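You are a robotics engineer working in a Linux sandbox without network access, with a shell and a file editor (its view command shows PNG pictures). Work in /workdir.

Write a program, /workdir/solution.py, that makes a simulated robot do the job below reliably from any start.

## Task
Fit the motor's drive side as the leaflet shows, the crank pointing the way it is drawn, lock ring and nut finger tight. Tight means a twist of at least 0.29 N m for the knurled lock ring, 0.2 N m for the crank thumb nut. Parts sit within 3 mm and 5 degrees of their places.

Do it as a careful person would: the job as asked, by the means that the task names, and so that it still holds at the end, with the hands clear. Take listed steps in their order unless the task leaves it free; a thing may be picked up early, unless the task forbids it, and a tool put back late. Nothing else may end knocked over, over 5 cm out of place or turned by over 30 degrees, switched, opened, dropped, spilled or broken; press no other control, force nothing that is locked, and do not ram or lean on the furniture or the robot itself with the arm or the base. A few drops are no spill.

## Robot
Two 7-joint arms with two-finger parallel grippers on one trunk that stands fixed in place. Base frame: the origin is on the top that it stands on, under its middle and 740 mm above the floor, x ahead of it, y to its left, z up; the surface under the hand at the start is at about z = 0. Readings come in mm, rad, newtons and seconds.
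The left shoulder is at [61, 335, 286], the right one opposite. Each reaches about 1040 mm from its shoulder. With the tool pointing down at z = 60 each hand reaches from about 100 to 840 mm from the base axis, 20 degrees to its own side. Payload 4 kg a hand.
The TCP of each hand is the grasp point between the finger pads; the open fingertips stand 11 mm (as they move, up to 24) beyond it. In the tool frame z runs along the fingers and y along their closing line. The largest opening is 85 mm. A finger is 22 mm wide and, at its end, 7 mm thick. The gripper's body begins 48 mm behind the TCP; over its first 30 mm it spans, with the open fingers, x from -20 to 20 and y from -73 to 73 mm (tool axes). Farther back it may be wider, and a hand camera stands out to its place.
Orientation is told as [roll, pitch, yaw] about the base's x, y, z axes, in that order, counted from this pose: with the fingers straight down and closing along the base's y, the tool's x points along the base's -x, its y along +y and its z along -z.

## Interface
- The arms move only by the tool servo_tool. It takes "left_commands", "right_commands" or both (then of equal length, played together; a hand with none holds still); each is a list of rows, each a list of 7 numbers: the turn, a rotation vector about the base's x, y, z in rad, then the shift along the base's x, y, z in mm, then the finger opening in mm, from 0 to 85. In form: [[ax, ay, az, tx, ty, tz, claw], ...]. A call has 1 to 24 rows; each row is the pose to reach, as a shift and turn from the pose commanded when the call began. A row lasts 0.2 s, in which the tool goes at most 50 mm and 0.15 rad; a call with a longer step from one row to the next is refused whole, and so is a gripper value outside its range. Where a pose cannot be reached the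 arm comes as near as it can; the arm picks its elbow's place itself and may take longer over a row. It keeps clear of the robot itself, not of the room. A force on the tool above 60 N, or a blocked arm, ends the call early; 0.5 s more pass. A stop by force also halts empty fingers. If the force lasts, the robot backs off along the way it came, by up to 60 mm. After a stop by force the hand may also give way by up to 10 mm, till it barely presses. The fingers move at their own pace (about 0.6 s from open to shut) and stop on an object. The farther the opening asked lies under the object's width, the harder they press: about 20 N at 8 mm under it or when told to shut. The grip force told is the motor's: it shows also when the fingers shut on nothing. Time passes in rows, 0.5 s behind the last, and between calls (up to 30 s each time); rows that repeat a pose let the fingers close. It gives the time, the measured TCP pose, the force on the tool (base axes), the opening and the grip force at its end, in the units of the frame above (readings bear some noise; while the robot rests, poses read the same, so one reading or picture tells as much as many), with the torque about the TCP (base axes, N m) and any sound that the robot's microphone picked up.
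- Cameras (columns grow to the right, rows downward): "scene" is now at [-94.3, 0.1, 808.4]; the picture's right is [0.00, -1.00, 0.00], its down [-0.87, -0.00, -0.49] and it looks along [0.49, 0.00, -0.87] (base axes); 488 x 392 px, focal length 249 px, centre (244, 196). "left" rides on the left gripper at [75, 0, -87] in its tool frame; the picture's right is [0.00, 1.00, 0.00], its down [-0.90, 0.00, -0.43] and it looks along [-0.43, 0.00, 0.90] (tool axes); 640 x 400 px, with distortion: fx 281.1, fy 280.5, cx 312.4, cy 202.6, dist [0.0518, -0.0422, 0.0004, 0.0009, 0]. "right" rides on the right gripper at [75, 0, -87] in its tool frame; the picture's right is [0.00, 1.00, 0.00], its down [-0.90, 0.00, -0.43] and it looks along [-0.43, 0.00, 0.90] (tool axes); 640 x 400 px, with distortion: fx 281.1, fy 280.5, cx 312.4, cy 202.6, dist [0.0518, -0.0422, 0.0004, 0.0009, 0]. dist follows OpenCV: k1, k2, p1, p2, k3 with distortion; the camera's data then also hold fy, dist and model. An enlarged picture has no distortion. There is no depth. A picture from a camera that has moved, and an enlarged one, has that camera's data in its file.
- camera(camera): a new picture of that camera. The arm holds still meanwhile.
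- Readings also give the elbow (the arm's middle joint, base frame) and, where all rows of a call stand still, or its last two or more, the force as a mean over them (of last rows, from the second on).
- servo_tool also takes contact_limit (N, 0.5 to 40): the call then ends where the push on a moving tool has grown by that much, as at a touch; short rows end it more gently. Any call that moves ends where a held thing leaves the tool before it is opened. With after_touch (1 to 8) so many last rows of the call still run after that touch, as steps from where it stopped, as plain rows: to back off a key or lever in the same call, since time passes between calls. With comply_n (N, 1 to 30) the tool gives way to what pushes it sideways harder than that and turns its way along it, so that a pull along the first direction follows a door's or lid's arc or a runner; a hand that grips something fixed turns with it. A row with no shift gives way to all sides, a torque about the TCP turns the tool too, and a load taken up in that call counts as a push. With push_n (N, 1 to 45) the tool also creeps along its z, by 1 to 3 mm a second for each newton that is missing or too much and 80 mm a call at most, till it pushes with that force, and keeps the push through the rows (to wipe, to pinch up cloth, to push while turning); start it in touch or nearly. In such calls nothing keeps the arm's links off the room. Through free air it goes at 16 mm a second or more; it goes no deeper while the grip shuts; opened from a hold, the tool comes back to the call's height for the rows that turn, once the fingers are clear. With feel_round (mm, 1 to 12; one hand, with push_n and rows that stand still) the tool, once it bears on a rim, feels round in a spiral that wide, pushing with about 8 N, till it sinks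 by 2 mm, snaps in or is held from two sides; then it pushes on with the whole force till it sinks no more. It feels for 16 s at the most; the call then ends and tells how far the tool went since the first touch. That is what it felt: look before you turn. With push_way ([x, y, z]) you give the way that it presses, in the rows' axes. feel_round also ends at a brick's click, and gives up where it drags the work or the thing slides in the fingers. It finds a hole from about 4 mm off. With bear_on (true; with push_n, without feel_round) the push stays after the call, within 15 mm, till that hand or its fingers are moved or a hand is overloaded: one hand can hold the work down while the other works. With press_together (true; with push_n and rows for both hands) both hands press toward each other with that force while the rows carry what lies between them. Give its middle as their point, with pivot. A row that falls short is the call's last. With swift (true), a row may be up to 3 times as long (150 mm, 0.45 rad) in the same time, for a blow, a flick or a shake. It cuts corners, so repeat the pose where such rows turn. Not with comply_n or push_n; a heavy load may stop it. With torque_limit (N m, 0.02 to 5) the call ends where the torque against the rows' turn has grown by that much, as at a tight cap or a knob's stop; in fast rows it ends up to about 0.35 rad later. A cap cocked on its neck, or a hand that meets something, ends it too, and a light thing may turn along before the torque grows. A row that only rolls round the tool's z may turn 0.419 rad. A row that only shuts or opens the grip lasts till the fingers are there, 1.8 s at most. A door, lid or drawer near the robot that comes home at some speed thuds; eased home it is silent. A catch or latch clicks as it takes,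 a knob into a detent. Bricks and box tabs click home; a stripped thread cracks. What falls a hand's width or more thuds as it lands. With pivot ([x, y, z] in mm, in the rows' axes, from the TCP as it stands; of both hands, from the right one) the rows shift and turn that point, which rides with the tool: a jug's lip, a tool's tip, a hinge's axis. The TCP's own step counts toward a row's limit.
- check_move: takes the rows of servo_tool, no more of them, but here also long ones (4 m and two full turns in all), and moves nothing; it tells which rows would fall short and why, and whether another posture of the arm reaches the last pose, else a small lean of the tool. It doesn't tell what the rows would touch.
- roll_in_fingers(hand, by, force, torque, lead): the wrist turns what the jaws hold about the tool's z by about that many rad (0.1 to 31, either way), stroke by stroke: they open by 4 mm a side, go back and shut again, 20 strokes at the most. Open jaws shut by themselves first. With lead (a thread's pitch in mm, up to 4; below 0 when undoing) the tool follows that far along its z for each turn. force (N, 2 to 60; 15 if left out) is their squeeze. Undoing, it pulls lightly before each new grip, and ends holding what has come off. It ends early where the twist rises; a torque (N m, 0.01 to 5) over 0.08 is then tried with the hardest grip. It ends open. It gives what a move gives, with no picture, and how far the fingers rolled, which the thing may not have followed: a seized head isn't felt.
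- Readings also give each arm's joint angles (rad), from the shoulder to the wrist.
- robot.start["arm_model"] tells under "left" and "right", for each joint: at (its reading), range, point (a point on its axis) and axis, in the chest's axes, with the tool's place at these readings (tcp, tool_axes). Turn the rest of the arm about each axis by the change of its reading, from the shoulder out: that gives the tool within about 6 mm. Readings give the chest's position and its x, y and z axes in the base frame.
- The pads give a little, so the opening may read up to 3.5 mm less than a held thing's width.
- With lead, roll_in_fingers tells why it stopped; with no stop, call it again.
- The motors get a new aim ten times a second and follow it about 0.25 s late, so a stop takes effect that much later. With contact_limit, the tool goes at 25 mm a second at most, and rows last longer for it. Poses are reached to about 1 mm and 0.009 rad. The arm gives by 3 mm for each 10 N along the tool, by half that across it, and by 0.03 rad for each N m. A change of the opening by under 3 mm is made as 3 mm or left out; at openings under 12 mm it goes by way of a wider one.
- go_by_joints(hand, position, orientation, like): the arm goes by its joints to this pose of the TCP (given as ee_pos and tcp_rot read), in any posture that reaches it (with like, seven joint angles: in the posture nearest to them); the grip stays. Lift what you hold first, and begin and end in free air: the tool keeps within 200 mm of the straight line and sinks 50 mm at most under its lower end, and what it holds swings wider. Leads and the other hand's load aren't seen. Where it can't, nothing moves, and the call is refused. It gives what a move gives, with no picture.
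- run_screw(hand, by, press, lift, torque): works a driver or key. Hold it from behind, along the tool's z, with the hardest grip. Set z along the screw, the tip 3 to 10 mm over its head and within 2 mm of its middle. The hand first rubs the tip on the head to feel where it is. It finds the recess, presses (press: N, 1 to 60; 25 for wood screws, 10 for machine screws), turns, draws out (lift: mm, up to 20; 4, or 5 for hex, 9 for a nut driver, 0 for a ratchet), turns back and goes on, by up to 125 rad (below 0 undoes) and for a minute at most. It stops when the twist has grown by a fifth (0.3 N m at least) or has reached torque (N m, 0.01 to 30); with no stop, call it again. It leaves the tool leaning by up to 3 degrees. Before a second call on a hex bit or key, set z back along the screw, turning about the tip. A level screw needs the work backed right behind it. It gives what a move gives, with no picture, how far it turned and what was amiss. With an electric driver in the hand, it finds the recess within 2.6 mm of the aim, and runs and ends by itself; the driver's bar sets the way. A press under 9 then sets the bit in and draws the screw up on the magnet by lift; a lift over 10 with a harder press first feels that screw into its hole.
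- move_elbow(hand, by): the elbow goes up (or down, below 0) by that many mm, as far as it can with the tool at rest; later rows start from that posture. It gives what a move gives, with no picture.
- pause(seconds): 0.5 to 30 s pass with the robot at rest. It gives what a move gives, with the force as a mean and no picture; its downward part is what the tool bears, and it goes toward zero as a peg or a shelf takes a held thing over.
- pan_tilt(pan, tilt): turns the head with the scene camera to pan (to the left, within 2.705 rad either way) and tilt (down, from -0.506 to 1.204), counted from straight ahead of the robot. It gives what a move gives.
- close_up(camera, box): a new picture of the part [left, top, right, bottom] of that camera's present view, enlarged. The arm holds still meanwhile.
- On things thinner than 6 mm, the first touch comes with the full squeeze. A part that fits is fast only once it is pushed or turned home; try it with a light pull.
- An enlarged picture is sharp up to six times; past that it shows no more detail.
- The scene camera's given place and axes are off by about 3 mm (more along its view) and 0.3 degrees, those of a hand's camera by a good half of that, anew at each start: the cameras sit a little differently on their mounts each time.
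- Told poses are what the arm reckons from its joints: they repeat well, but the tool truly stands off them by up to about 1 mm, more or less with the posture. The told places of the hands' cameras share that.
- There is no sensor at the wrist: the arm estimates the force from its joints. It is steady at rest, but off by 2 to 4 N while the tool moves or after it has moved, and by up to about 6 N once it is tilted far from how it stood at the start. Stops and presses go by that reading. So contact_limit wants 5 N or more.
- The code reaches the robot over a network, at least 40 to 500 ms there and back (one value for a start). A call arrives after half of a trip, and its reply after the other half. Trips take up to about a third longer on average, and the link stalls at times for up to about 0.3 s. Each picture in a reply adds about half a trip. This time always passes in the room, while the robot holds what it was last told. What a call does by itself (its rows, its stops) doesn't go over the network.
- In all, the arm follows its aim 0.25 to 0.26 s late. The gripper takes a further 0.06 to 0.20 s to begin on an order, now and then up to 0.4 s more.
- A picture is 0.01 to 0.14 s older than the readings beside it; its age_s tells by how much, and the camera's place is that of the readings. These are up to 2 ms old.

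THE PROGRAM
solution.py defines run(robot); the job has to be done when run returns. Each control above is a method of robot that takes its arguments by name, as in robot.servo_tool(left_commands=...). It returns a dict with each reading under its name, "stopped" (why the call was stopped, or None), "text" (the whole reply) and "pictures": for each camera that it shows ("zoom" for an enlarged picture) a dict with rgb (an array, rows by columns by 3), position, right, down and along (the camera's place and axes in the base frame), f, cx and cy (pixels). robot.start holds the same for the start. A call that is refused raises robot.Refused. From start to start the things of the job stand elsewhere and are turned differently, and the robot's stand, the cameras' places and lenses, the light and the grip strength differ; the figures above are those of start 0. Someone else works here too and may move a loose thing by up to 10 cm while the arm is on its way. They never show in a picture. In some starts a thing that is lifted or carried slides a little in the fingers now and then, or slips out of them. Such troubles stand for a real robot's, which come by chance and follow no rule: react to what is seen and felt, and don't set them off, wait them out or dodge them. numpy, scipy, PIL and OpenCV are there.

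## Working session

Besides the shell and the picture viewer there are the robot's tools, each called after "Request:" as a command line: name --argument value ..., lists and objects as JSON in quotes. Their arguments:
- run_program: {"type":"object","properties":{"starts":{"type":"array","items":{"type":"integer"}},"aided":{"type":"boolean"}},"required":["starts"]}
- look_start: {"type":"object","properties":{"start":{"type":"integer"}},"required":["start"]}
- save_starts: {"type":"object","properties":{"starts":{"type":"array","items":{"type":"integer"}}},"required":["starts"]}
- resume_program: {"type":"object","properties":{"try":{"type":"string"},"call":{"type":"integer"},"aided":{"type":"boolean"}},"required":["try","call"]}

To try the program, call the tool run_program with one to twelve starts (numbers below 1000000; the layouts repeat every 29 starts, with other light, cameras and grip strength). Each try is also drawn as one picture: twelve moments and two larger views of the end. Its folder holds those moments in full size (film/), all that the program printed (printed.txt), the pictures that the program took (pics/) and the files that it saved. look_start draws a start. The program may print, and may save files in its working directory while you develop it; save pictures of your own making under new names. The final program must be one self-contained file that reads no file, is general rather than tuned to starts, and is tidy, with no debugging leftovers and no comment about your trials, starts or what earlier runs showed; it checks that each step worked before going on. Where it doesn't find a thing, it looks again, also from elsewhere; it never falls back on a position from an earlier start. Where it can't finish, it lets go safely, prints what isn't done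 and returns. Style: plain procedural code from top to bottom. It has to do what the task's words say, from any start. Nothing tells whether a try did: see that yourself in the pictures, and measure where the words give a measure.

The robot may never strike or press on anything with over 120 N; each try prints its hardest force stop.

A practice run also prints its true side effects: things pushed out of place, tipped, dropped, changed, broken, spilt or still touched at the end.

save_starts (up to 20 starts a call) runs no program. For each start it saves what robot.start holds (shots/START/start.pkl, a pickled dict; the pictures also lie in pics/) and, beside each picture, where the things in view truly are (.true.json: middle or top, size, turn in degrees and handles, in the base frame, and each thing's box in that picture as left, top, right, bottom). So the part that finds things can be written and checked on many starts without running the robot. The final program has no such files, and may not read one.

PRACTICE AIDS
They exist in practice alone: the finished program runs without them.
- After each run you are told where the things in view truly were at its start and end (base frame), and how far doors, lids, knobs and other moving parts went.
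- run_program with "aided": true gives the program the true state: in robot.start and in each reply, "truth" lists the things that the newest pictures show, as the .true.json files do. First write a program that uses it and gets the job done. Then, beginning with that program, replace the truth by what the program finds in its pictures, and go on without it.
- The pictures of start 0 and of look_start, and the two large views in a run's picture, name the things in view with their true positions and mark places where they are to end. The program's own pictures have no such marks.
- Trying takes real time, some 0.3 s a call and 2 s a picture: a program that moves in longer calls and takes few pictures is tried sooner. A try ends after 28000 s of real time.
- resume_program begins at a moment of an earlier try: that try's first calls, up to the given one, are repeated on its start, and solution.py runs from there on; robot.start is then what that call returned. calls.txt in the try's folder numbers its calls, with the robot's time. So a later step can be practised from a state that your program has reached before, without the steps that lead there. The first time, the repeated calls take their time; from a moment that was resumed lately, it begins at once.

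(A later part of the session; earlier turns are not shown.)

View /workdir/pics/sheet0.png

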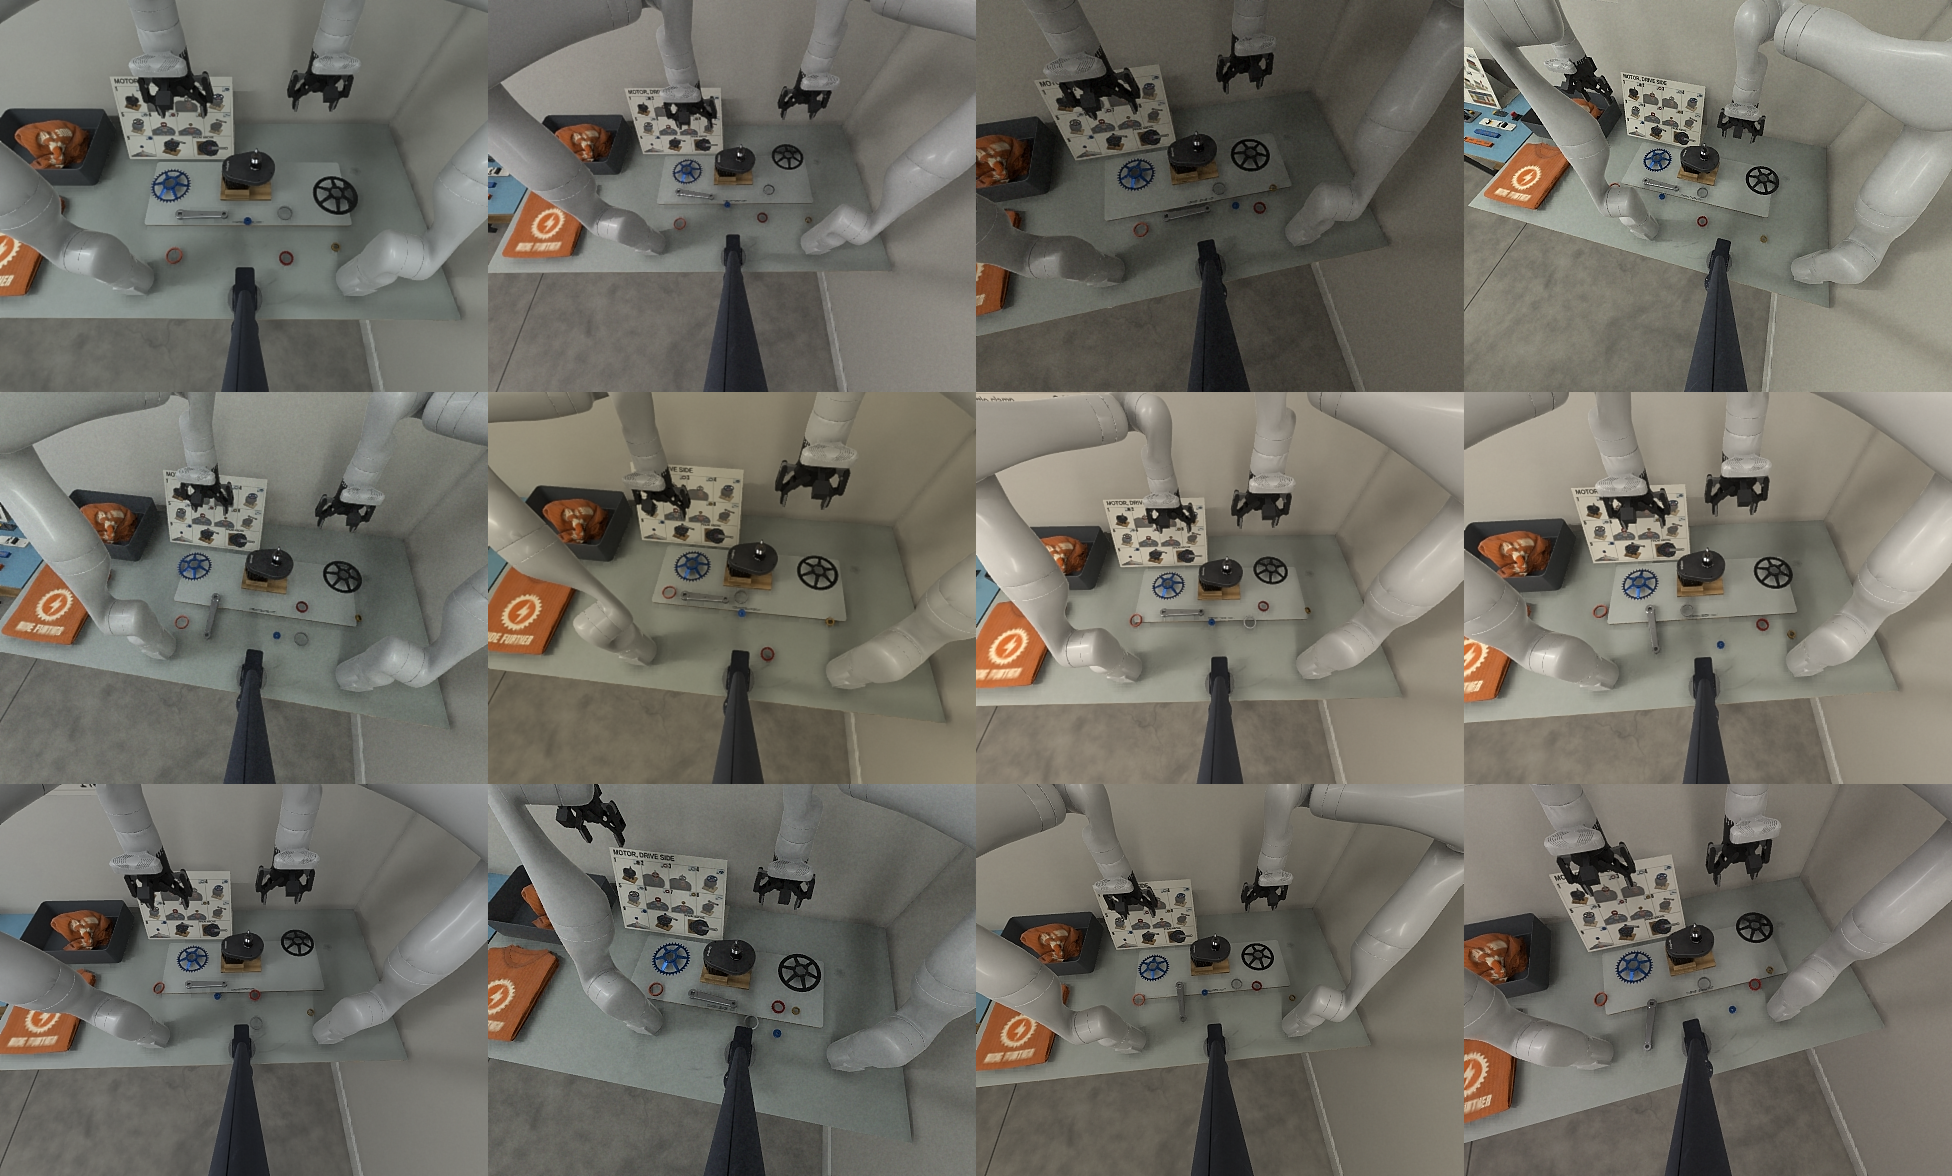

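```bash
cd /workdir; cat > solution.py <<'E'
import numpy as np
from scipy.spatial.transform import Rotation as Rot
def run(robot):
    st=robot.start
    r=robot.go_by_joints(hand='left',position=[330,520,400],orientation=[0,0,0]); print(r['text'])
    r=robot.go_by_joints(hand='right',position=[330,-400,400],orientation=[0,0,0]); print(r['text'])
    r=robot.camera(camera='scene'); print(r['text'])
    r=robot.close_up(camera='scene',box=[105,70,240,165]); print(r['text'], r['pictures']['zoom']['rgb'].shape, {k:v for k,v in r['pictures']['zoom'].items() if k!='rgb'})
    r=robot.close_up(camera='scene',box=[210,135,290,205]); print(r['pictures']['zoom']['rgb'].shape)
    r=robot.close_up(camera='scene',box=[140,140,370,280]); print(r['pictures']['zoom']['rgb'].shape)
    r=robot.go_by_joints(hand='left',position=[400,256,300],orientation=[0,-0.55,0]); print(r['text'])
    r=robot.camera(camera='left'); print(r['text'])
    r=robot.close_up(camera='left',box=[160,0,480,200]); print(r['text'], r['pictures']['zoom']['rgb'].shape, {k:v for k,v in r['pictures']['zoom'].items() if k!='rgb'})
    r=robot.close_up(camera='left',box=[160,130,480,330])
E
```

```text
(no output)
```

Request:
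run_program --starts '[0]' --aided true

```text
start 0: the program ran to its end; ended at 29 s after 10 calls; force stops 0; side effects: none; picture: runs/003_start0/film.png
truly, at the start (base frame, mm): dust seal middle [134.0, 231.0, 5.0], turned -19.0 degrees; chainring spacer middle [285.0, -140.0, 14.0], turned -90.0 degrees; dished chainring middle [400.0, 279.0, 21.0], turned 87.0 degrees; chain guard middle [361.0, -331.0, 20.0], turned 120.0 degrees; spindle bush middle [165.0, -300.0, 5.0], turned 49.0 degrees; short crank middle [275.0, 151.0, 18.0], turned -90.0 degrees; knurled lock ring middle [127.0, -134.0, 6.0], turned -114.0 degrees; crank thumb nut middle [251.0, -9.0, 16.0], turned -114.0 degrees; cradled motor middle [405.0, -5.0, 113.0], turned -90.0 degrees; drive kit board middle [375.0, -10.0, 5.0], turned -90.0 degrees; motor leaflet middle [625.0, 256.0, 133.0], turned -90.0 degrees
truly, at the end (base frame, mm): dust seal middle [134.0, 231.0, 5.0], turned -19.0 degrees; chainring spacer middle [285.0, -140.0, 14.0], turned -90.0 degrees; dished chainring middle [400.0, 279.0, 21.0], turned 87.0 degrees; chain guard middle [361.0, -331.0, 20.0], turned 120.0 degrees; spindle bush middle [165.0, -300.0, 5.0], turned 49.0 degrees; short crank middle [275.0, 151.0, 18.0], turned -90.0 degrees; knurled lock ring middle [127.0, -134.0, 6.0], turned -114.0 degrees; crank thumb nut middle [251.0, -9.0, 16.0], turned -114.0 degrees; motor leaflet middle [625.0, 256.0, 133.0], turned -90.0 degrees; cradled motor middle [405.0, -5.0, 113.0], turned -90.0 degrees; drive kit board middle [375.0, -10.0, 5.0], turned -90.0 degrees
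02, 1.061]
t: 21.1
left_ee_pos: [329.8, 519.8, 399.9]
left_tcp_rot: [-0.004, 0.0, -0.003]
left_ft_force: [0.5, 0.6, 1.3]
left_wrist_torque: [-0.28, 0.04, -0.03]
left_opening: 85.2
left_grasp_force: 0.1
left_joint angles: [-0.264, 0.031, 0.372, 1.532, -0.012, 1.583, -2.503]
left_elbow: [73.0, 340.0, 706.0]
right_ee_pos: [323.1, -395.4, 421.0]
right_tcp_rot: [-0.031, -0.065, -0.03]
right_ft_force: [-0.8, -0.9, -0.6]
right_wrist_torque: [0.02, -0.17, -0.1]
right_opening: 85.2
right_grasp_force: 0.0
right_joint angles: [1.623, -0.649, 0.86, 1.655, 0.576, 1.876, 2.435]
right_elbow: [81.1, -580.0, 624.2]
the right upper arm leant on something, up to 58 N
chest position: [0.0, 0.2, 285.9]
chest axes: [[1.0, 0.0, 0.0001], [0.0, 1.0, -0.0002], [-0.0001, 0.0002, 1.0]]
head pan, tilt: [0.002, 1.061]
hardest press of base, trunk or arm so far: 53 N
stops so far: 1
stopped (right hand): the arm was blocked (upper arm on something outside); the commanded pose is now the measured one
taken
3.62 times; it has an f, cx and cy of its own (392, 488, 3) {'position': array([-9.430e+01,  3.000e-01,  8.084e+02]), 'right': array([ 1.6e-03, -1.0e+00,  2.0e-04]), 'down': array([-0.8727, -0.0015, -0.4883]), 'along': array([ 4.883e-01,  6.000e-04, -8.727e-01]), 'f': 901.3, 'cx': 502.5, 'cy': 479.8, 'age_s': 0.025}
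(392, 488, 3)
(392, 488, 3)
t: 27.5
left_ee_pos: [400.6, 255.8, 299.5]
left_tcp_rot: [0.002, -0.55, 0.002]
left_ft_force: [0.5, 1.7, 1.7]
left_wrist_torque: [-0.35, 0.27, 0.04]
left_opening: 85.2
left_grasp_force: 0.1
left_joint angles: [-1.169, -0.562, -0.894, 2.204, -0.754, 0.859, -2.529]
left_elbow: [-35.9, 123.1, 638.8]
right_ee_pos: [323.1, -395.0, 421.0]
right_tcp_rot: [-0.031, -0.065, -0.028]
right_ft_force: [-0.7, -0.9, -0.7]
right_wrist_torque: [0.03, -0.16, -0.11]
right_opening: 85.2
right_grasp_force: 0.0
right_joint angles: [1.625, -0.649, 0.86, 1.655, 0.576, 1.876, 2.435]
right_elbow: [81.1, -580.0, 624.2]
the right upper arm leant on something, up to 16 N
chest position: [0.0, 0.2, 285.9]
chest axes: [[1.0, 0.0, 0.0001], [0.0, 1.0, -0.0002], [-0.0001, 0.0002, 1.0]]
head pan, tilt: [0.002, 1.061]
hardest press of base, trunk or arm so far: 53 N
stops so far: 1
taken
2.00 times; it has an f, cx and cy of its own (397, 640, 3) {'position': array([289.9, 255.9, 334.3]), 'right': array([-0.0019,  1.    ,  0.0017]), 'down': array([ 5.441e-01, -4.000e-04,  8.390e-01]), 'along': array([ 0.839 ,  0.0025, -0.5441]), 'f': 563.6, 'cx': 305.6, 'cy': 402.0, 'age_s': 0.016}
```

```bash
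cd /workdir; ls -R runs/003_start0; cat runs/003_start0/calls.txt; head -50 runs/003_start0/printed.txt
```

```text
runs/003_start0:
calls.txt
film
film.png
pics
printed.txt
solution.py

runs/003_start0/film:
00_0s.png
01_0s.png
02_15s.png
03_15s.png
04_21s.png
05_21s.png
06_21s.png
07_21s.png
08_28s.png
09_28s.png
10_29s.png
11_29s.png

runs/003_start0/pics:
000_left.json
000_left.png
000_right.json
000_right.png
000_scene.json
000_scene.png
005_scene.json
005_scene.png
006_zoom.json
006_zoom.png
007_zoom.json
007_zoom.png
008_zoom.json
008_zoom.png
011_left.json
011_left.png
012_zoom.json
012_zoom.png
013_zoom.json
013_zoom.png
1 15.3 s go_by_joints
2 21.1 s go_by_joints
3 21.5 s camera
4 22.0 s close_up
5 22.6 s close_up
6 23.1 s close_up
7 27.5 s go_by_joints
8 27.9 s camera
9 28.5 s close_up
10 29.1 s close_up
t: 15.3
left_ee_pos: [329.8, 519.8, 400.0]
left_tcp_rot: [-0.004, 0.0, -0.003]
left_ft_force: [0.3, 0.4, 1.0]
left_wrist_torque: [-0.18, -0.03, -0.03]
left_opening: 85.2
left_grasp_force: 0.1
left_joint angles: [-0.264, 0.031, 0.372, 1.532, -0.012, 1.583, -2.503]
left_elbow: [73.0, 340.0, 706.0]
right_ee_pos: [424.7, -176.2, 359.8]
right_tcp_rot: [0.0, 0.0, 0.0]
right_ft_force: [0.0, 0.1, 0.0]
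right_wrist_torque: [-0.01, 0.0, 0.0]
right_opening: 85.2
right_grasp_force: 0.0
right_joint angles: [-0.269, 0.316, -0.927, 1.443, 0.251, 1.508, 2.492]
right_elbow: [179.0, -371.1, 687.1]
chest position: [0.0, 0.2, 285.9]
chest axes: [[1.0, 0.0, 0.0], [0.0, 1.0, 0.0], [0.0, 0.0, 1.0]]
head pan, tilt: [0.002, 1.061]
t: 21.1
left_ee_pos: [329.8, 519.8, 399.9]
left_tcp_rot: [-0.004, 0.0, -0.003]
left_ft_force: [0.5, 0.6, 1.3]
left_wrist_torque: [-0.28, 0.04, -0.03]
left_opening: 85.2
left_grasp_force: 0.1
left_joint angles: [-0.264, 0.031, 0.372, 1.532, -0.012, 1.583, -2.503]
left_elbow: [73.0, 340.0, 706.0]
right_ee_pos: [323.1, -395.4, 421.0]
right_tcp_rot: [-0.031, -0.065, -0.03]
right_ft_force: [-0.8, -0.9, -0.6]
right_wrist_torque: [0.02, -0.17, -0.1]
right_opening: 85.2
right_grasp_force: 0.0
right_joint angles: [1.623, -0.649, 0.86, 1.655, 0.576, 1.876, 2.435]
right_elbow: [81.1, -580.0, 624.2]
the right upper arm leant on something, up to 58 N
chest position: [0.0, 0.2, 285.9]
chest axes: [[1.0, 0.0, 0.0001], [0.0, 1.0, -0.0002], [-0.0001, 0.0002, 1.0]]
head pan, tilt: [0.002, 1.061]
hardest press of base, trunk or arm so far: 53 N
stops so far: 1
stopped (right hand): the arm was blocked (upper arm on something outside); the commanded pose is now the measured one
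taken
3.62 times; it has an f, cx and cy of its own (392, 488, 3) {'position': array([-9.430e+01,  3.000e-01,  8.084e+02]), 'right': array([ 1.6e-03, -1.0e+00,  2.0e-04]), 'down': array([-0.8727, -0.0015, -0.4883]), 'along': array([ 4.883e-01,  6.000e-04, -8.727e-01]), 'f': 901.3, 'cx': 502.5, 'cy': 479.8, 'age_s': 0.025}
(392, 488, 3)
(392, 488, 3)
t: 27.5
left_ee_pos: [400.6, 255.8, 299.5]
```

View /workdir/runs/003_start0/film.png

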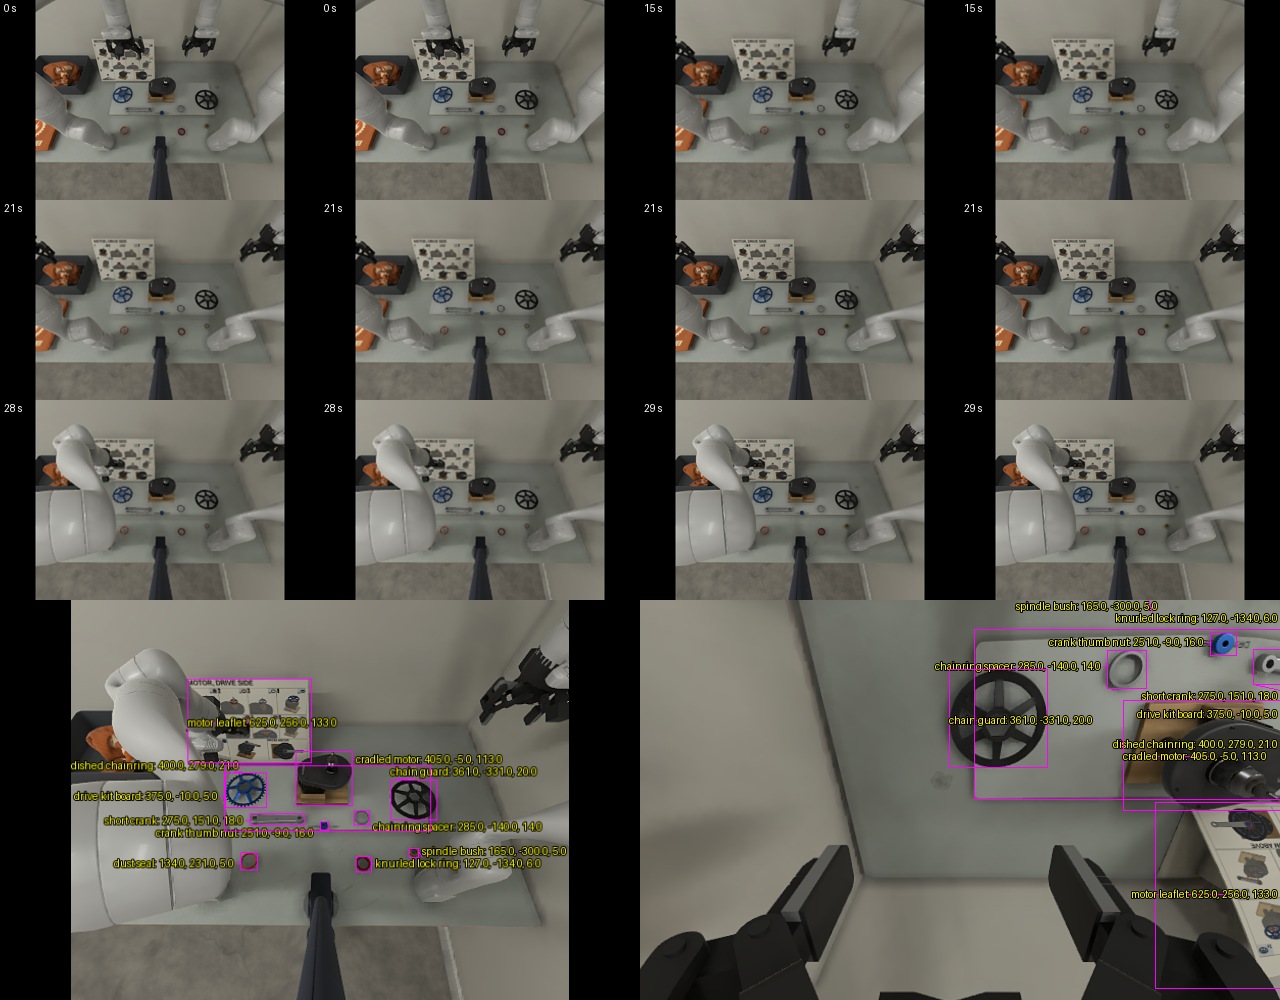

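```bash
cd /workdir; cat > v.py <<'E'
import sys,numpy as np
from PIL import Image,ImageDraw
# v.py out cols scale files...   (file may end in :r to rotate by 180)
out,cols,sc=sys.argv[1],int(sys.argv[2]),float(sys.argv[3])
ims=[]
for f in sys.argv[4:]:
    rot=f.endswith(':r'); f=f[:-2] if rot else f
    im=Image.open(f).convert('RGB')
    if rot: im=im.rotate(180)
    im=im.resize((int(im.width*sc),int(im.height*sc)),Image.LANCZOS)
    ImageDraw.Draw(im).text((3,3),f.split('/')[-1],fill=(255,255,0))
    ims.append(im)
w=max(i.width for i in ims);h=max(i.height for i in ims);rows=(len(ims)+cols-1)//cols
S=Image.new('RGB',(w*cols,h*rows))
for k,i in enumerate(ims): S.paste(i,(k%cols*w,k//cols*h))
S.save(out)
E
P=runs/003_start0/pics; python3 v.py pics/a.png 3 1.3 $P/006_zoom.png $P/007_zoom.png $P/008_zoom.png;  python3 v.py pics/b.png 2 1.4 $P/011_left.png:r $P/013_zoom.png:r $P/012_zoom.png:r
```

```text
(no output)
```

View /workdir/pics/a.png

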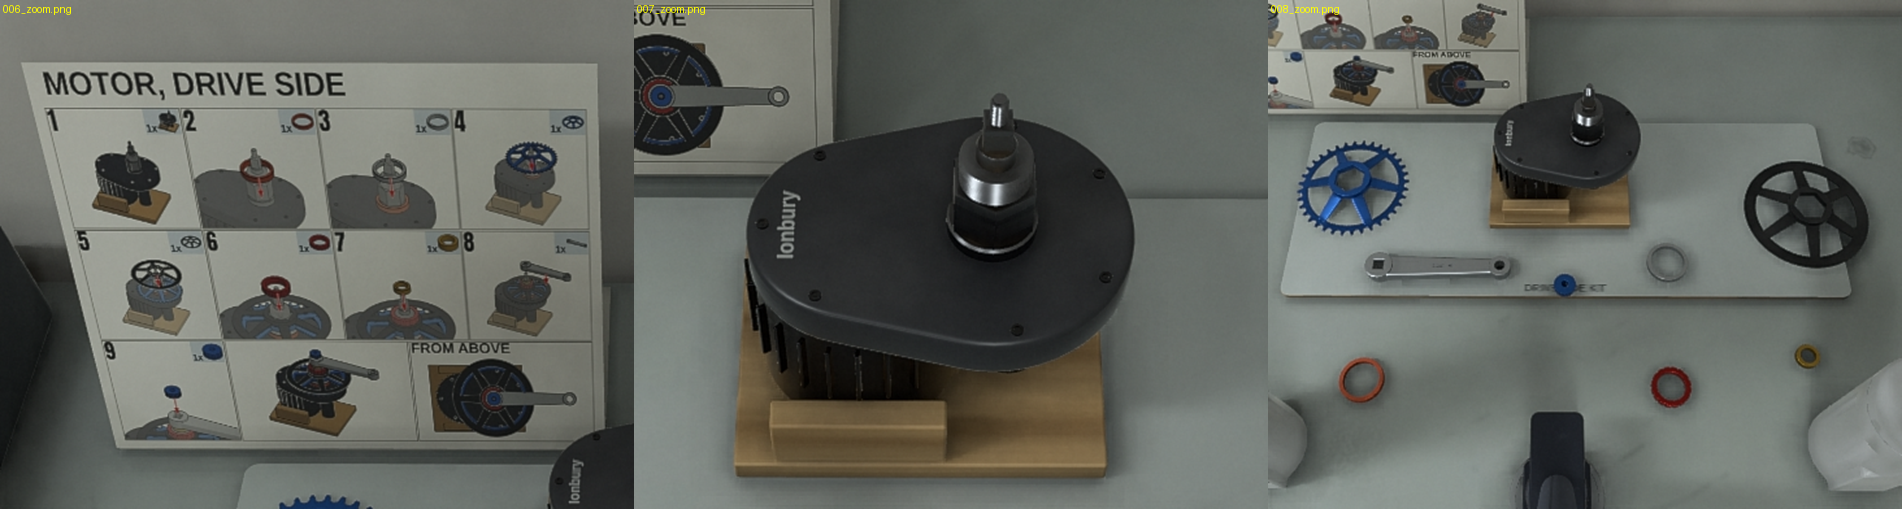

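View /workdir/pics/b.png

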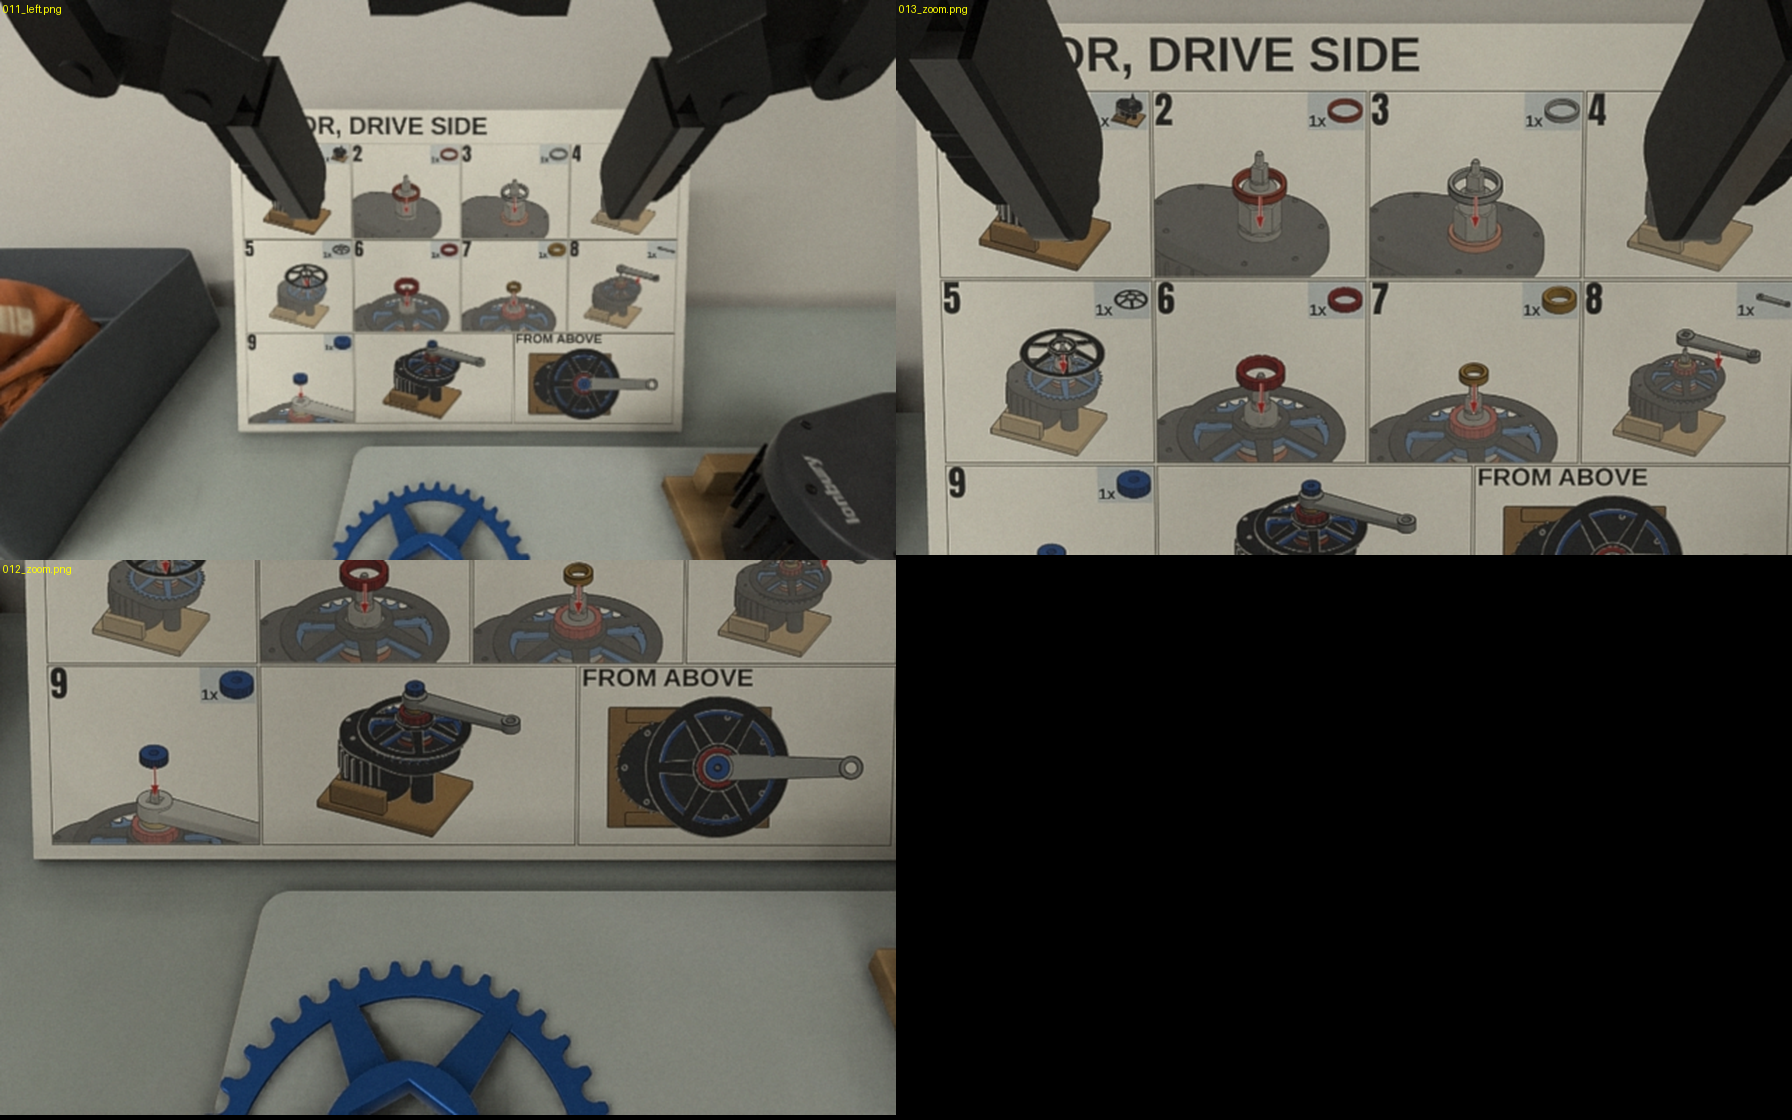

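```bash
cd /workdir; cat > lib.py <<'E'
import numpy as np, cv2, pickle
from scipy.spatial.transform import Rotation as Rot
R0=np.diag([-1.,1.,-1.])
S={}
def ori(yaw=0,pitch=0,roll=0): return Rot.from_euler('xyz',[roll,pitch,yaw]).as_matrix()@R0
def upd(r):
    for k,v in r.items():
        if k not in('pictures','text'): S[k]=v
    S['last']=r
    return r
def init(robot):
    S['robot']=robot; upd(robot.start)
    S['claw']={h:min(85,S[h+'_opening']) for h in('left','right')}
def pos(h): return np.array(S[h+'_ee_pos'],float)
def rot(h): return Rot.from_euler('xyz',S[h+'_tcp_rot']).as_matrix()@R0
def brief(h,tag=''):
    print(tag,h,'t',S['t'],'pos',S[h+'_ee_pos'],'rot',S[h+'_tcp_rot'],'F',S[h+'_ft_force'],'T',S[h+'_wrist_torque'],'open',S[h+'_opening'],'grip',S[h+'_grasp_force'],'q',S[h+'_joint angles'],'elb',S[h+'_elbow'],'stop',S['stopped'])
def extra():
    L=[l for l in S['last']['text'].split('\n') if not l.startswith(('t:','left_','right_','chest','head pan'))]
    if L: print('   |',' | '.join(L))
def servo(h,rows,**kw):
    r=upd(S['robot'].servo_tool(**{h+'_commands':[[float(x) for x in w] for w in rows]},**kw)); S['claw'][h]=rows[-1][6]; return r
def goto(h,p,R=None,claw=None,step=45,turn=0.14,**kw):
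    claw=S['claw'][h] if claw is None else claw
    p=np.array(p,float)
    while True:
        d=p-pos(h); w=np.zeros(3) if R is None else Rot.from_matrix(R@rot(h).T).as_rotvec()
        n=int(max(1,np.ceil(np.linalg.norm(d)/step),np.ceil(np.linalg.norm(w)/turn)))
        m=min(n,24)
        r=servo(h,[[*(w*(i+1)/n),*(d*(i+1)/n),claw] for i in range(m)],**kw)
        if m==n or r['stopped']: return r
def grip(h,claw): return servo(h,[[0,0,0,0,0,0,claw]])
def campose(h):
    R=rot(h); return pos(h)+R@np.array([75,0,-87.]), R@np.array([0,1,0.]), R@np.array([-.902,0,-.432]), R@np.array([-.432,0,.902])
def zoomat(h,p,half):
    c,r,d,a=campose(h); v=np.array(p)-c; z=v@a
    x,y=v@r/z,v@d/z; r2=x*x+y*y; k=1+.0518*r2-.0422*r2*r2
    u,w=312.4+281.1*x*k,202.6+280.5*y*k; s=max(half/z*281,33)
    box=[u-s*1.6,w-s,u+s*1.6,w+s]
    box=[int(round(b)) for b in(max(box[0],0),max(box[1],0),min(box[2],640),min(box[3],400))]
    return S['robot'].close_up(camera=h,box=box)
def truth(r=None):
    r=r or S['robot'].start
    return {o['name']:o for o in r['truth']}
E
cat > e1.py <<'E'
def run(robot):
    init(robot); print(robot.start['truth'])
    print(robot.start.keys())
    for h,items in(('left',[((134,231,5),30),((275,151,18),70),((400,279,21),85),((251,-9,16),20)]),('right',[((361,-331,20),90),((165,-300,5),20),((127,-134,6),30),((285,-140,14),30)])):
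        for p,s in items:
            p=np.array(p,float)
            goto(h,[*(p[:2]+[50,0]),300],ori(0)); 
            hh=130 if p[1]>0 or p[1]<-200 or p[0]<200 else 260
            if p[0]>350: hh=200
            goto(h,[*(p[:2]+[60,0]),hh],ori(0)); brief(h); extra()
            zoomat(h,p,s)
            goto(h,[*(p[:2]+[-20,0]),hh if hh<250 else 130],ori(0)); brief(h); extra()
            zoomat(h,p,s)
            goto(h,[*(p[:2]+[-20,0]),300],ori(0))
        goto(h,[330,300 if h=='left' else -250,330],ori(0)); brief(h)
    h='right'
    sp=np.array([405,-30,180.])
    goto(h,[470,-30,290],ori(0)); brief(h); zoomat(h,sp,35)
    goto(h,[405,-30,260],ori(0)); brief(h); zoomat(h,sp,50)
    goto(h,[300,-30,260],ori(0,-0.6)); brief(h); zoomat(h,sp,50)
    goto(h,[300,-30,200],ori(0,-0.9)); brief(h); extra(); zoomat(h,sp,55)
E
cat lib.py e1.py > solution.py
```

```text
(no output)
```

Request:
run_program --starts '[0]' --aided true

```text
start 0: the program ran to its end; ended at 85 s after 58 calls; force stops 0; side effects: none; picture: runs/004_start0/film.png
truly, at the start (base frame, mm): dust seal middle [134.0, 231.0, 5.0], turned -19.0 degrees; chainring spacer middle [285.0, -140.0, 14.0], turned -90.0 degrees; dished chainring middle [400.0, 279.0, 21.0], turned 87.0 degrees; chain guard middle [361.0, -331.0, 20.0], turned 120.0 degrees; spindle bush middle [165.0, -300.0, 5.0], turned 49.0 degrees; short crank middle [275.0, 151.0, 18.0], turned -90.0 degrees; knurled lock ring middle [127.0, -134.0, 6.0], turned -114.0 degrees; crank thumb nut middle [251.0, -9.0, 16.0], turned -114.0 degrees; cradled motor middle [405.0, -5.0, 113.0], turned -90.0 degrees; drive kit board middle [375.0, -10.0, 5.0], turned -90.0 degrees; motor leaflet middle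 [625.0, 256.0, 133.0], turned -90.0 degrees
truly, at the end (base frame, mm): dust seal middle [134.0, 231.0, 5.0], turned -19.0 degrees; chainring spacer middle [285.0, -140.0, 14.0], turned -90.0 degrees; dished chainring middle [400.0, 279.0, 21.0], turned 87.0 degrees; chain guard middle [361.0, -331.0, 20.0], turned 120.0 degrees; spindle bush middle [165.0, -300.0, 5.0], turned 49.0 degrees; short crank middle [275.0, 151.0, 18.0], turned -90.0 degrees; knurled lock ring middle [127.0, -134.0, 6.0], turned -114.0 degrees; crank thumb nut middle [251.0, -9.0, 16.0], turned -114.0 degrees; cradled motor middle [405.0, -5.0, 113.0], turned -90.0 degrees; drive kit board middle [375.0, -10.0, 5.0], turned -90.0 degrees; motor leaflet middle [625.0, 256.0, 133.0], turned -90.0 degrees
e arm can: row 1 (row 1: joint 4 at its end (1 is at the shoulder); short by 39.0 mm and 0.0 rad) | right joints allow a turn about the tool's z of: [6.283, -1.745]
 right t 58.2 pos [188.2, -133.6, 130.5] rot [-0.002, 0.003, -0.002] F [0.3, -1.3, 0.6] T [0.16, -0.08, -0.07] open 85.2 grip 0.1 q [-1.63, -0.192, -2.435, 2.393, -0.218, 0.616, 2.505] elb [48.1, -244.1, 697.9] stop None
   | right joints allow a turn about the tool's z of: [3.84, -0.698]
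 right t 60.2 pos [106.1, -134.5, 128.8] rot [0.007, 0.0, -0.002] F [0.1, -2.4, -0.8] T [0.34, -0.05, -0.06] open 85.2 grip 0.0 q [-1.293, -0.108, -2.461, 2.494, -0.133, 0.562, 2.082] elb [30.1, -286.9, 704.0] stop None
   | right joints allow a turn about the tool's z of: [6.283, -1.047]
 right t 66.6 pos [345.4, -140.6, 259.6] rot [-0.005, -0.005, 0.002] F [-0.1, -1.6, 0.4] T [0.11, -0.02, -0.04] open 85.2 grip 0.0 q [-1.686, -0.288, -1.983, 1.848, -0.278, 1.187, 2.936] elb [59.9, -203.9, 688.0] stop None
   | right joints allow a turn about the tool's z of: [6.283, -0.175]
 right t 69.7 pos [265.4, -138.7, 130.0] rot [0.004, -0.001, 0.0] F [0.5, -0.1, -0.1] T [-0.03, -0.06, -0.07] open 85.2 grip 0.1 q [-1.747, -0.335, -2.244, 2.269, -0.414, 0.7, 2.941] elb [70.0, -185.9, 682.1] stop None
   | right joints allow a turn about the tool's z of: [6.283, -0.524]
 right t 73.8 pos [329.7, -249.8, 329.8] rot [-0.005, 0.007, 0.002] F [0.4, -0.5, -0.3] T [-0.05, 0.02, -0.16] open 85.2 grip 0.2 q [-1.534, 0.098, -1.883, 1.815, 0.098, 1.367, 2.772] elb [47.9, -366.0, 705.2] stop None
 right t 76.7 pos [469.8, -29.8, 290.8] rot [-0.007, 0.0, 0.002] F [-1.2, -0.7, -0.7] T [0.14, -0.24, -0.2] open 85.2 grip 0.0 q [-2.044, -0.642, -2.164, 1.236, -0.513, 1.52, 2.946] elb [163.0, -94.9, 620.1] stop None
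 right t 79.3 pos [404.9, -30.9, 259.6] rot [0.002, 0.0, -0.007] F [-1.2, -0.9, -1.9] T [0.07, -0.3, -0.12] open 85.2 grip 0.0 q [-1.848, -0.56, -2.114, 1.501, -0.485, 1.356, 2.906] elb [108.1, -106.9, 639.1] stop None
 right t 82.0 pos [300.6, -30.0, 260.0] rot [0.004, -0.604, -0.002] F [0.8, -0.2, -1.4] T [-0.02, 0.07, -0.02] open 85.2 grip 0.0 q [-0.735, -0.501, -1.609, 2.056, -0.019, 0.693, 2.178] elb [-102.1, -199.9, 652.1] stop None
 right t 84.1 pos [299.8, -29.5, 199.2] rot [-0.009, -0.902, 0.009] F [1.6, -0.9, -0.9] T [0.01, 0.08, 0.35] open 85.2 grip 0.1 q [-0.709, -0.883, -1.703, 2.262, -0.096, 0.335, 1.981] elb [-197.9, -125.0, 548.0] stop None
   | right joints allow a turn about the tool's z of: [1.222, -2.269]
```

```bash
cd /workdir; cut -c1-330 runs/004_start0/printed.txt | head -32; P=runs/004_start0/pics; ls $P/*zoom.png | wc -l; F=($P/*zoom.png); python3 v.py pics/a.png 3 1 ${F[@]:0:8};  python3 v.py pics/b.png 3 1 ${F[@]:8:8}; python3 v.py pics/c.png 2 1.4 ${F[@]:16:4}
```

```text
[{'name': 'dust seal', 'centre': [134.0, 231.0, 5.0], 'size': [52.0, 52.0, 9.0], 'yaw': -19.0, 'tilt': 0, 'foot_top_z': [0.0, 9.0]}, {'name': 'chainring spacer', 'centre': [285.0, -140.0, 14.0], 'size': [52.0, 52.0, 9.0], 'yaw': -90.0, 'tilt': 0, 'foot_top_z': [9.0, 18.0]}, {'name': 'dished chainring', 'centre': [400.0, 279.0, 2
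dict_keys(['stopped', 'text', 't', 'left_ee_pos', 'left_tcp_rot', 'left_ft_force', 'left_wrist_torque', 'left_opening', 'left_grasp_force', 'left_joint angles', 'left_elbow', 'right_ee_pos', 'right_tcp_rot', 'right_ft_force', 'right_wrist_torque', 'right_opening', 'right_grasp_force', 'right_joint angles', 'right_elbow', 'chest 
 left t 4.5 pos [192.6, 231.1, 145.1] rot [0.002, 0.004, 0.0] F [1.3, 1.1, -0.1] T [-0.28, 0.31, 0.2] open 85.2 grip 0.1 q [-0.138, -0.047, -0.721, 2.532, -0.051, 0.649, 2.599] elb [35.0, 333.9, 705.8] stop None
   | left hand out of reach, approached as far as the arm can: row 4 (row 4: joint 4 at its end (1 is at the shoulder); short by 15.0 mm and 0.0 rad) | left joints allow a turn about the tool's z of: [0.349, -6.283]
 left t 6.5 pos [191.1, 231.2, 144.8] rot [0.003, 0.004, 0.0] F [1.5, 1.1, -0.2] T [-0.24, 0.17, 0.23] open 85.2 grip 0.1 q [-0.26, -0.054, -0.836, 2.532, -0.065, 0.649, 2.618] elb [32.1, 330.1, 705.8] stop None
   | left hand out of reach, approached as far as the arm can: row 1 (row 1: joint 4 at its end (1 is at the shoulder); short by 38.0 mm and 0.0 rad) | left joints allow a turn about the tool's z of: [0.349, -6.283]
 left t 13.0 pos [334.6, 150.8, 130.0] rot [-0.002, 0.003, 0.0] F [0.4, 0.0, -0.1] T [0.06, 0.13, -0.01] open 85.2 grip 0.1 q [0.215, 0.361, -0.452, 2.136, 0.239, 0.695, 2.316] elb [203.9, 305.0, 680.2] stop None
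   | left joints allow a turn about the tool's z of: [1.92, -6.283]
 left t 15.1 pos [255.1, 151.6, 131.0] rot [-0.002, -0.007, 0.0] F [1.1, 0.8, 0.7] T [-0.26, 0.27, -0.05] open 85.2 grip 0.0 q [0.305, 0.237, -0.508, 2.321, 0.208, 0.616, 2.169] elb [152.9, 307.1, 694.9] stop None
   | left joints allow a turn about the tool's z of: [2.443, -6.283]
 left t 21.4 pos [459.4, 278.6, 200.3] rot [0.002, -0.003, -0.002] F [0.8, 0.0, 0.2] T [-0.14, 0.12, 0.04] open 85.2 grip 0.0 q [-0.072, 0.354, -0.264, 1.808, 0.11, 0.991, 2.906] elb [204.0, 345.9, 680.9] stop None
   | left joints allow a turn about the tool's z of: [1.222, -6.283]
 left t 23.3 pos [380.4, 278.7, 199.7] rot [0.002, -0.009, 0.007] F [0.0, 0.3, 0.0] T [-0.19, 0.12, 0.02] open 85.2 grip 0.1 q [-0.098, 0.188, -0.295, 2.042, 0.073, 0.913, 2.897] elb [136.2, 343.2, 698.9] stop None
   | left joints allow a turn about the tool's z of: [0.175, -6.283]
 left t 30.4 pos [310.5, -10.5, 259.9] rot [-0.004, 0.005, 0.0] F [0.3, 0.9, 0.7] T [-0.06, 0.14, 0.09] open 85.2 grip 0.1 q [0.539, 0.37, -0.543, 1.618, 0.194, 1.21, 2.019] elb [190.8, 259.1, 679.1] stop None
   | left joints allow a turn about the tool's z of: [1.92, -6.283]
 left t 32.8 pos [230.9, -8.9, 129.7] rot [0.007, -0.004, -0.005] F [0.3, 1.6, 1.4] T [-0.16, 0.03, 0.16] open 85.2 grip 0.0 q [0.731, 0.471, -0.51, 1.974, 0.328, 0.782, 1.716] elb [204.0, 209.0, 662.1] stop None
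   | left joints allow a turn about the tool's z of: [2.269, -5.934]
 left t 38.3 pos [330.2, 299.4, 329.5] rot [0.0, 0.002, 0.001] F [0.6, 0.1, 0.1] T [-0.07, 0.13, 0.04] open 85.2 grip 0.1 q [-0.007, -0.08, -0.105, 1.862, -0.009, 1.361, 3.046] elb [25.9, 335.1, 705.0] stop None
 right t 41.5 pos [421.6, -330.3, 199.8] rot [-0.005, 0.002, 0.0] F [-0.8, -2.0, -0.7] T [0.21, -0.1, -0.04] open 85.2 grip 0.1 q [-0.616, 0.365, -0.805, 1.916, 0.318, 0.993, 2.81] elb [175.0, -420.1, 681.0] stop None
   | right joints allow a turn about the tool's z of: [6.283, -1.222]
 right t 43.5 pos [340.9, -331.0, 200.0] rot [-0.002, -0.002, -0.002] F [-0.8, -1.2, -0.5] T [0.23, -0.26, 0.03] open 85.2 grip 0.1 q [-0.801, 0.155, -0.881, 2.14, 0.155, 0.906, 2.969] elb [96.8, -379.1, 701.9] stop None
   | right joints allow a turn about the tool's z of: [6.109, -1.571]
 right t 50.2 pos [225.2, -300.1, 138.6] rot [0.004, 0.005, 0.009] F [-1.2, -1.6, 0.0] T [0.2, -0.22, 0.0] open 85.2 grip 0.1 q [-1.293, 0.155, -1.541, 2.531, 0.26, 0.628, 2.69] elb [64.9, -389.9, 702.1] stop None
   | right hand out of reach, approached as far as the arm can: row 4 (row 4: joint 4 at its end (1 is at the shoulder); short by 9.0 mm and 0.0 rad) | right joints allow a turn about the tool's z of: [6.283, -1.745]
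 right t 52.1 pos [224.5, -299.4, 139.4] rot [0.002, 0.005, 0.009] F [-0.7, -1.4, -1.3] T [0.24, -0.11, -0.08] open 85.2 grip 0.1 q [-1.299, 0.195, -1.588, 2.532, 0.325, 0.644, 2.595] elb [68.9, -406.1, 699.9] stop None
   | right hand out of reach, approached as far as the arm can: row 1 (row 1: joint 4 at its end (1 is at the shoulder); short by 39.0 mm and 0.0 rad) | right joints allow a turn about the tool's z of: [6.283, -1.745]
 right t 58.2 pos [188.2, -133.6, 130.5] rot [-0.002, 0.003, -0.002] F [0.3, -1.3, 0.6] T [0.16, -0.08, -0.07] open 85.2 grip 0.1 q [-1.63, -0.192, -2.435, 2.393, -0.218, 0.616, 2.505] elb [48.1, -244.1, 697.9] stop None
   | right joints allow a turn about the tool's z of: [3.84, -0.698]
 right t 60.2 pos [106.1, -134.5, 128.8] rot [0.007, 0.0, -0.002] F [0.1, -2.4, -0.8] T [0.34, -0.05, -0.06] open 85.2 grip 0.0 q [-1.293, -0.108, -2.461, 2.494, -0.133, 0.562, 2.082] elb [30.1, -286.9, 704.0] stop None
   | right joints allow a turn about the tool's z of: [6.283, -1.047]
 right t 66.6 pos [345.4, -140.6, 259.6] rot [-0.005, -0.005, 0.002] F [-0.1, -1.6, 0.4] T [0.11, -0.02, -0.04] open 85.2 grip 0.0 q [-1.686, -0.288, -1.983, 1.848, -0.278, 1.187, 2.936] elb [59.9, -203.9, 688.0] stop None
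20
```

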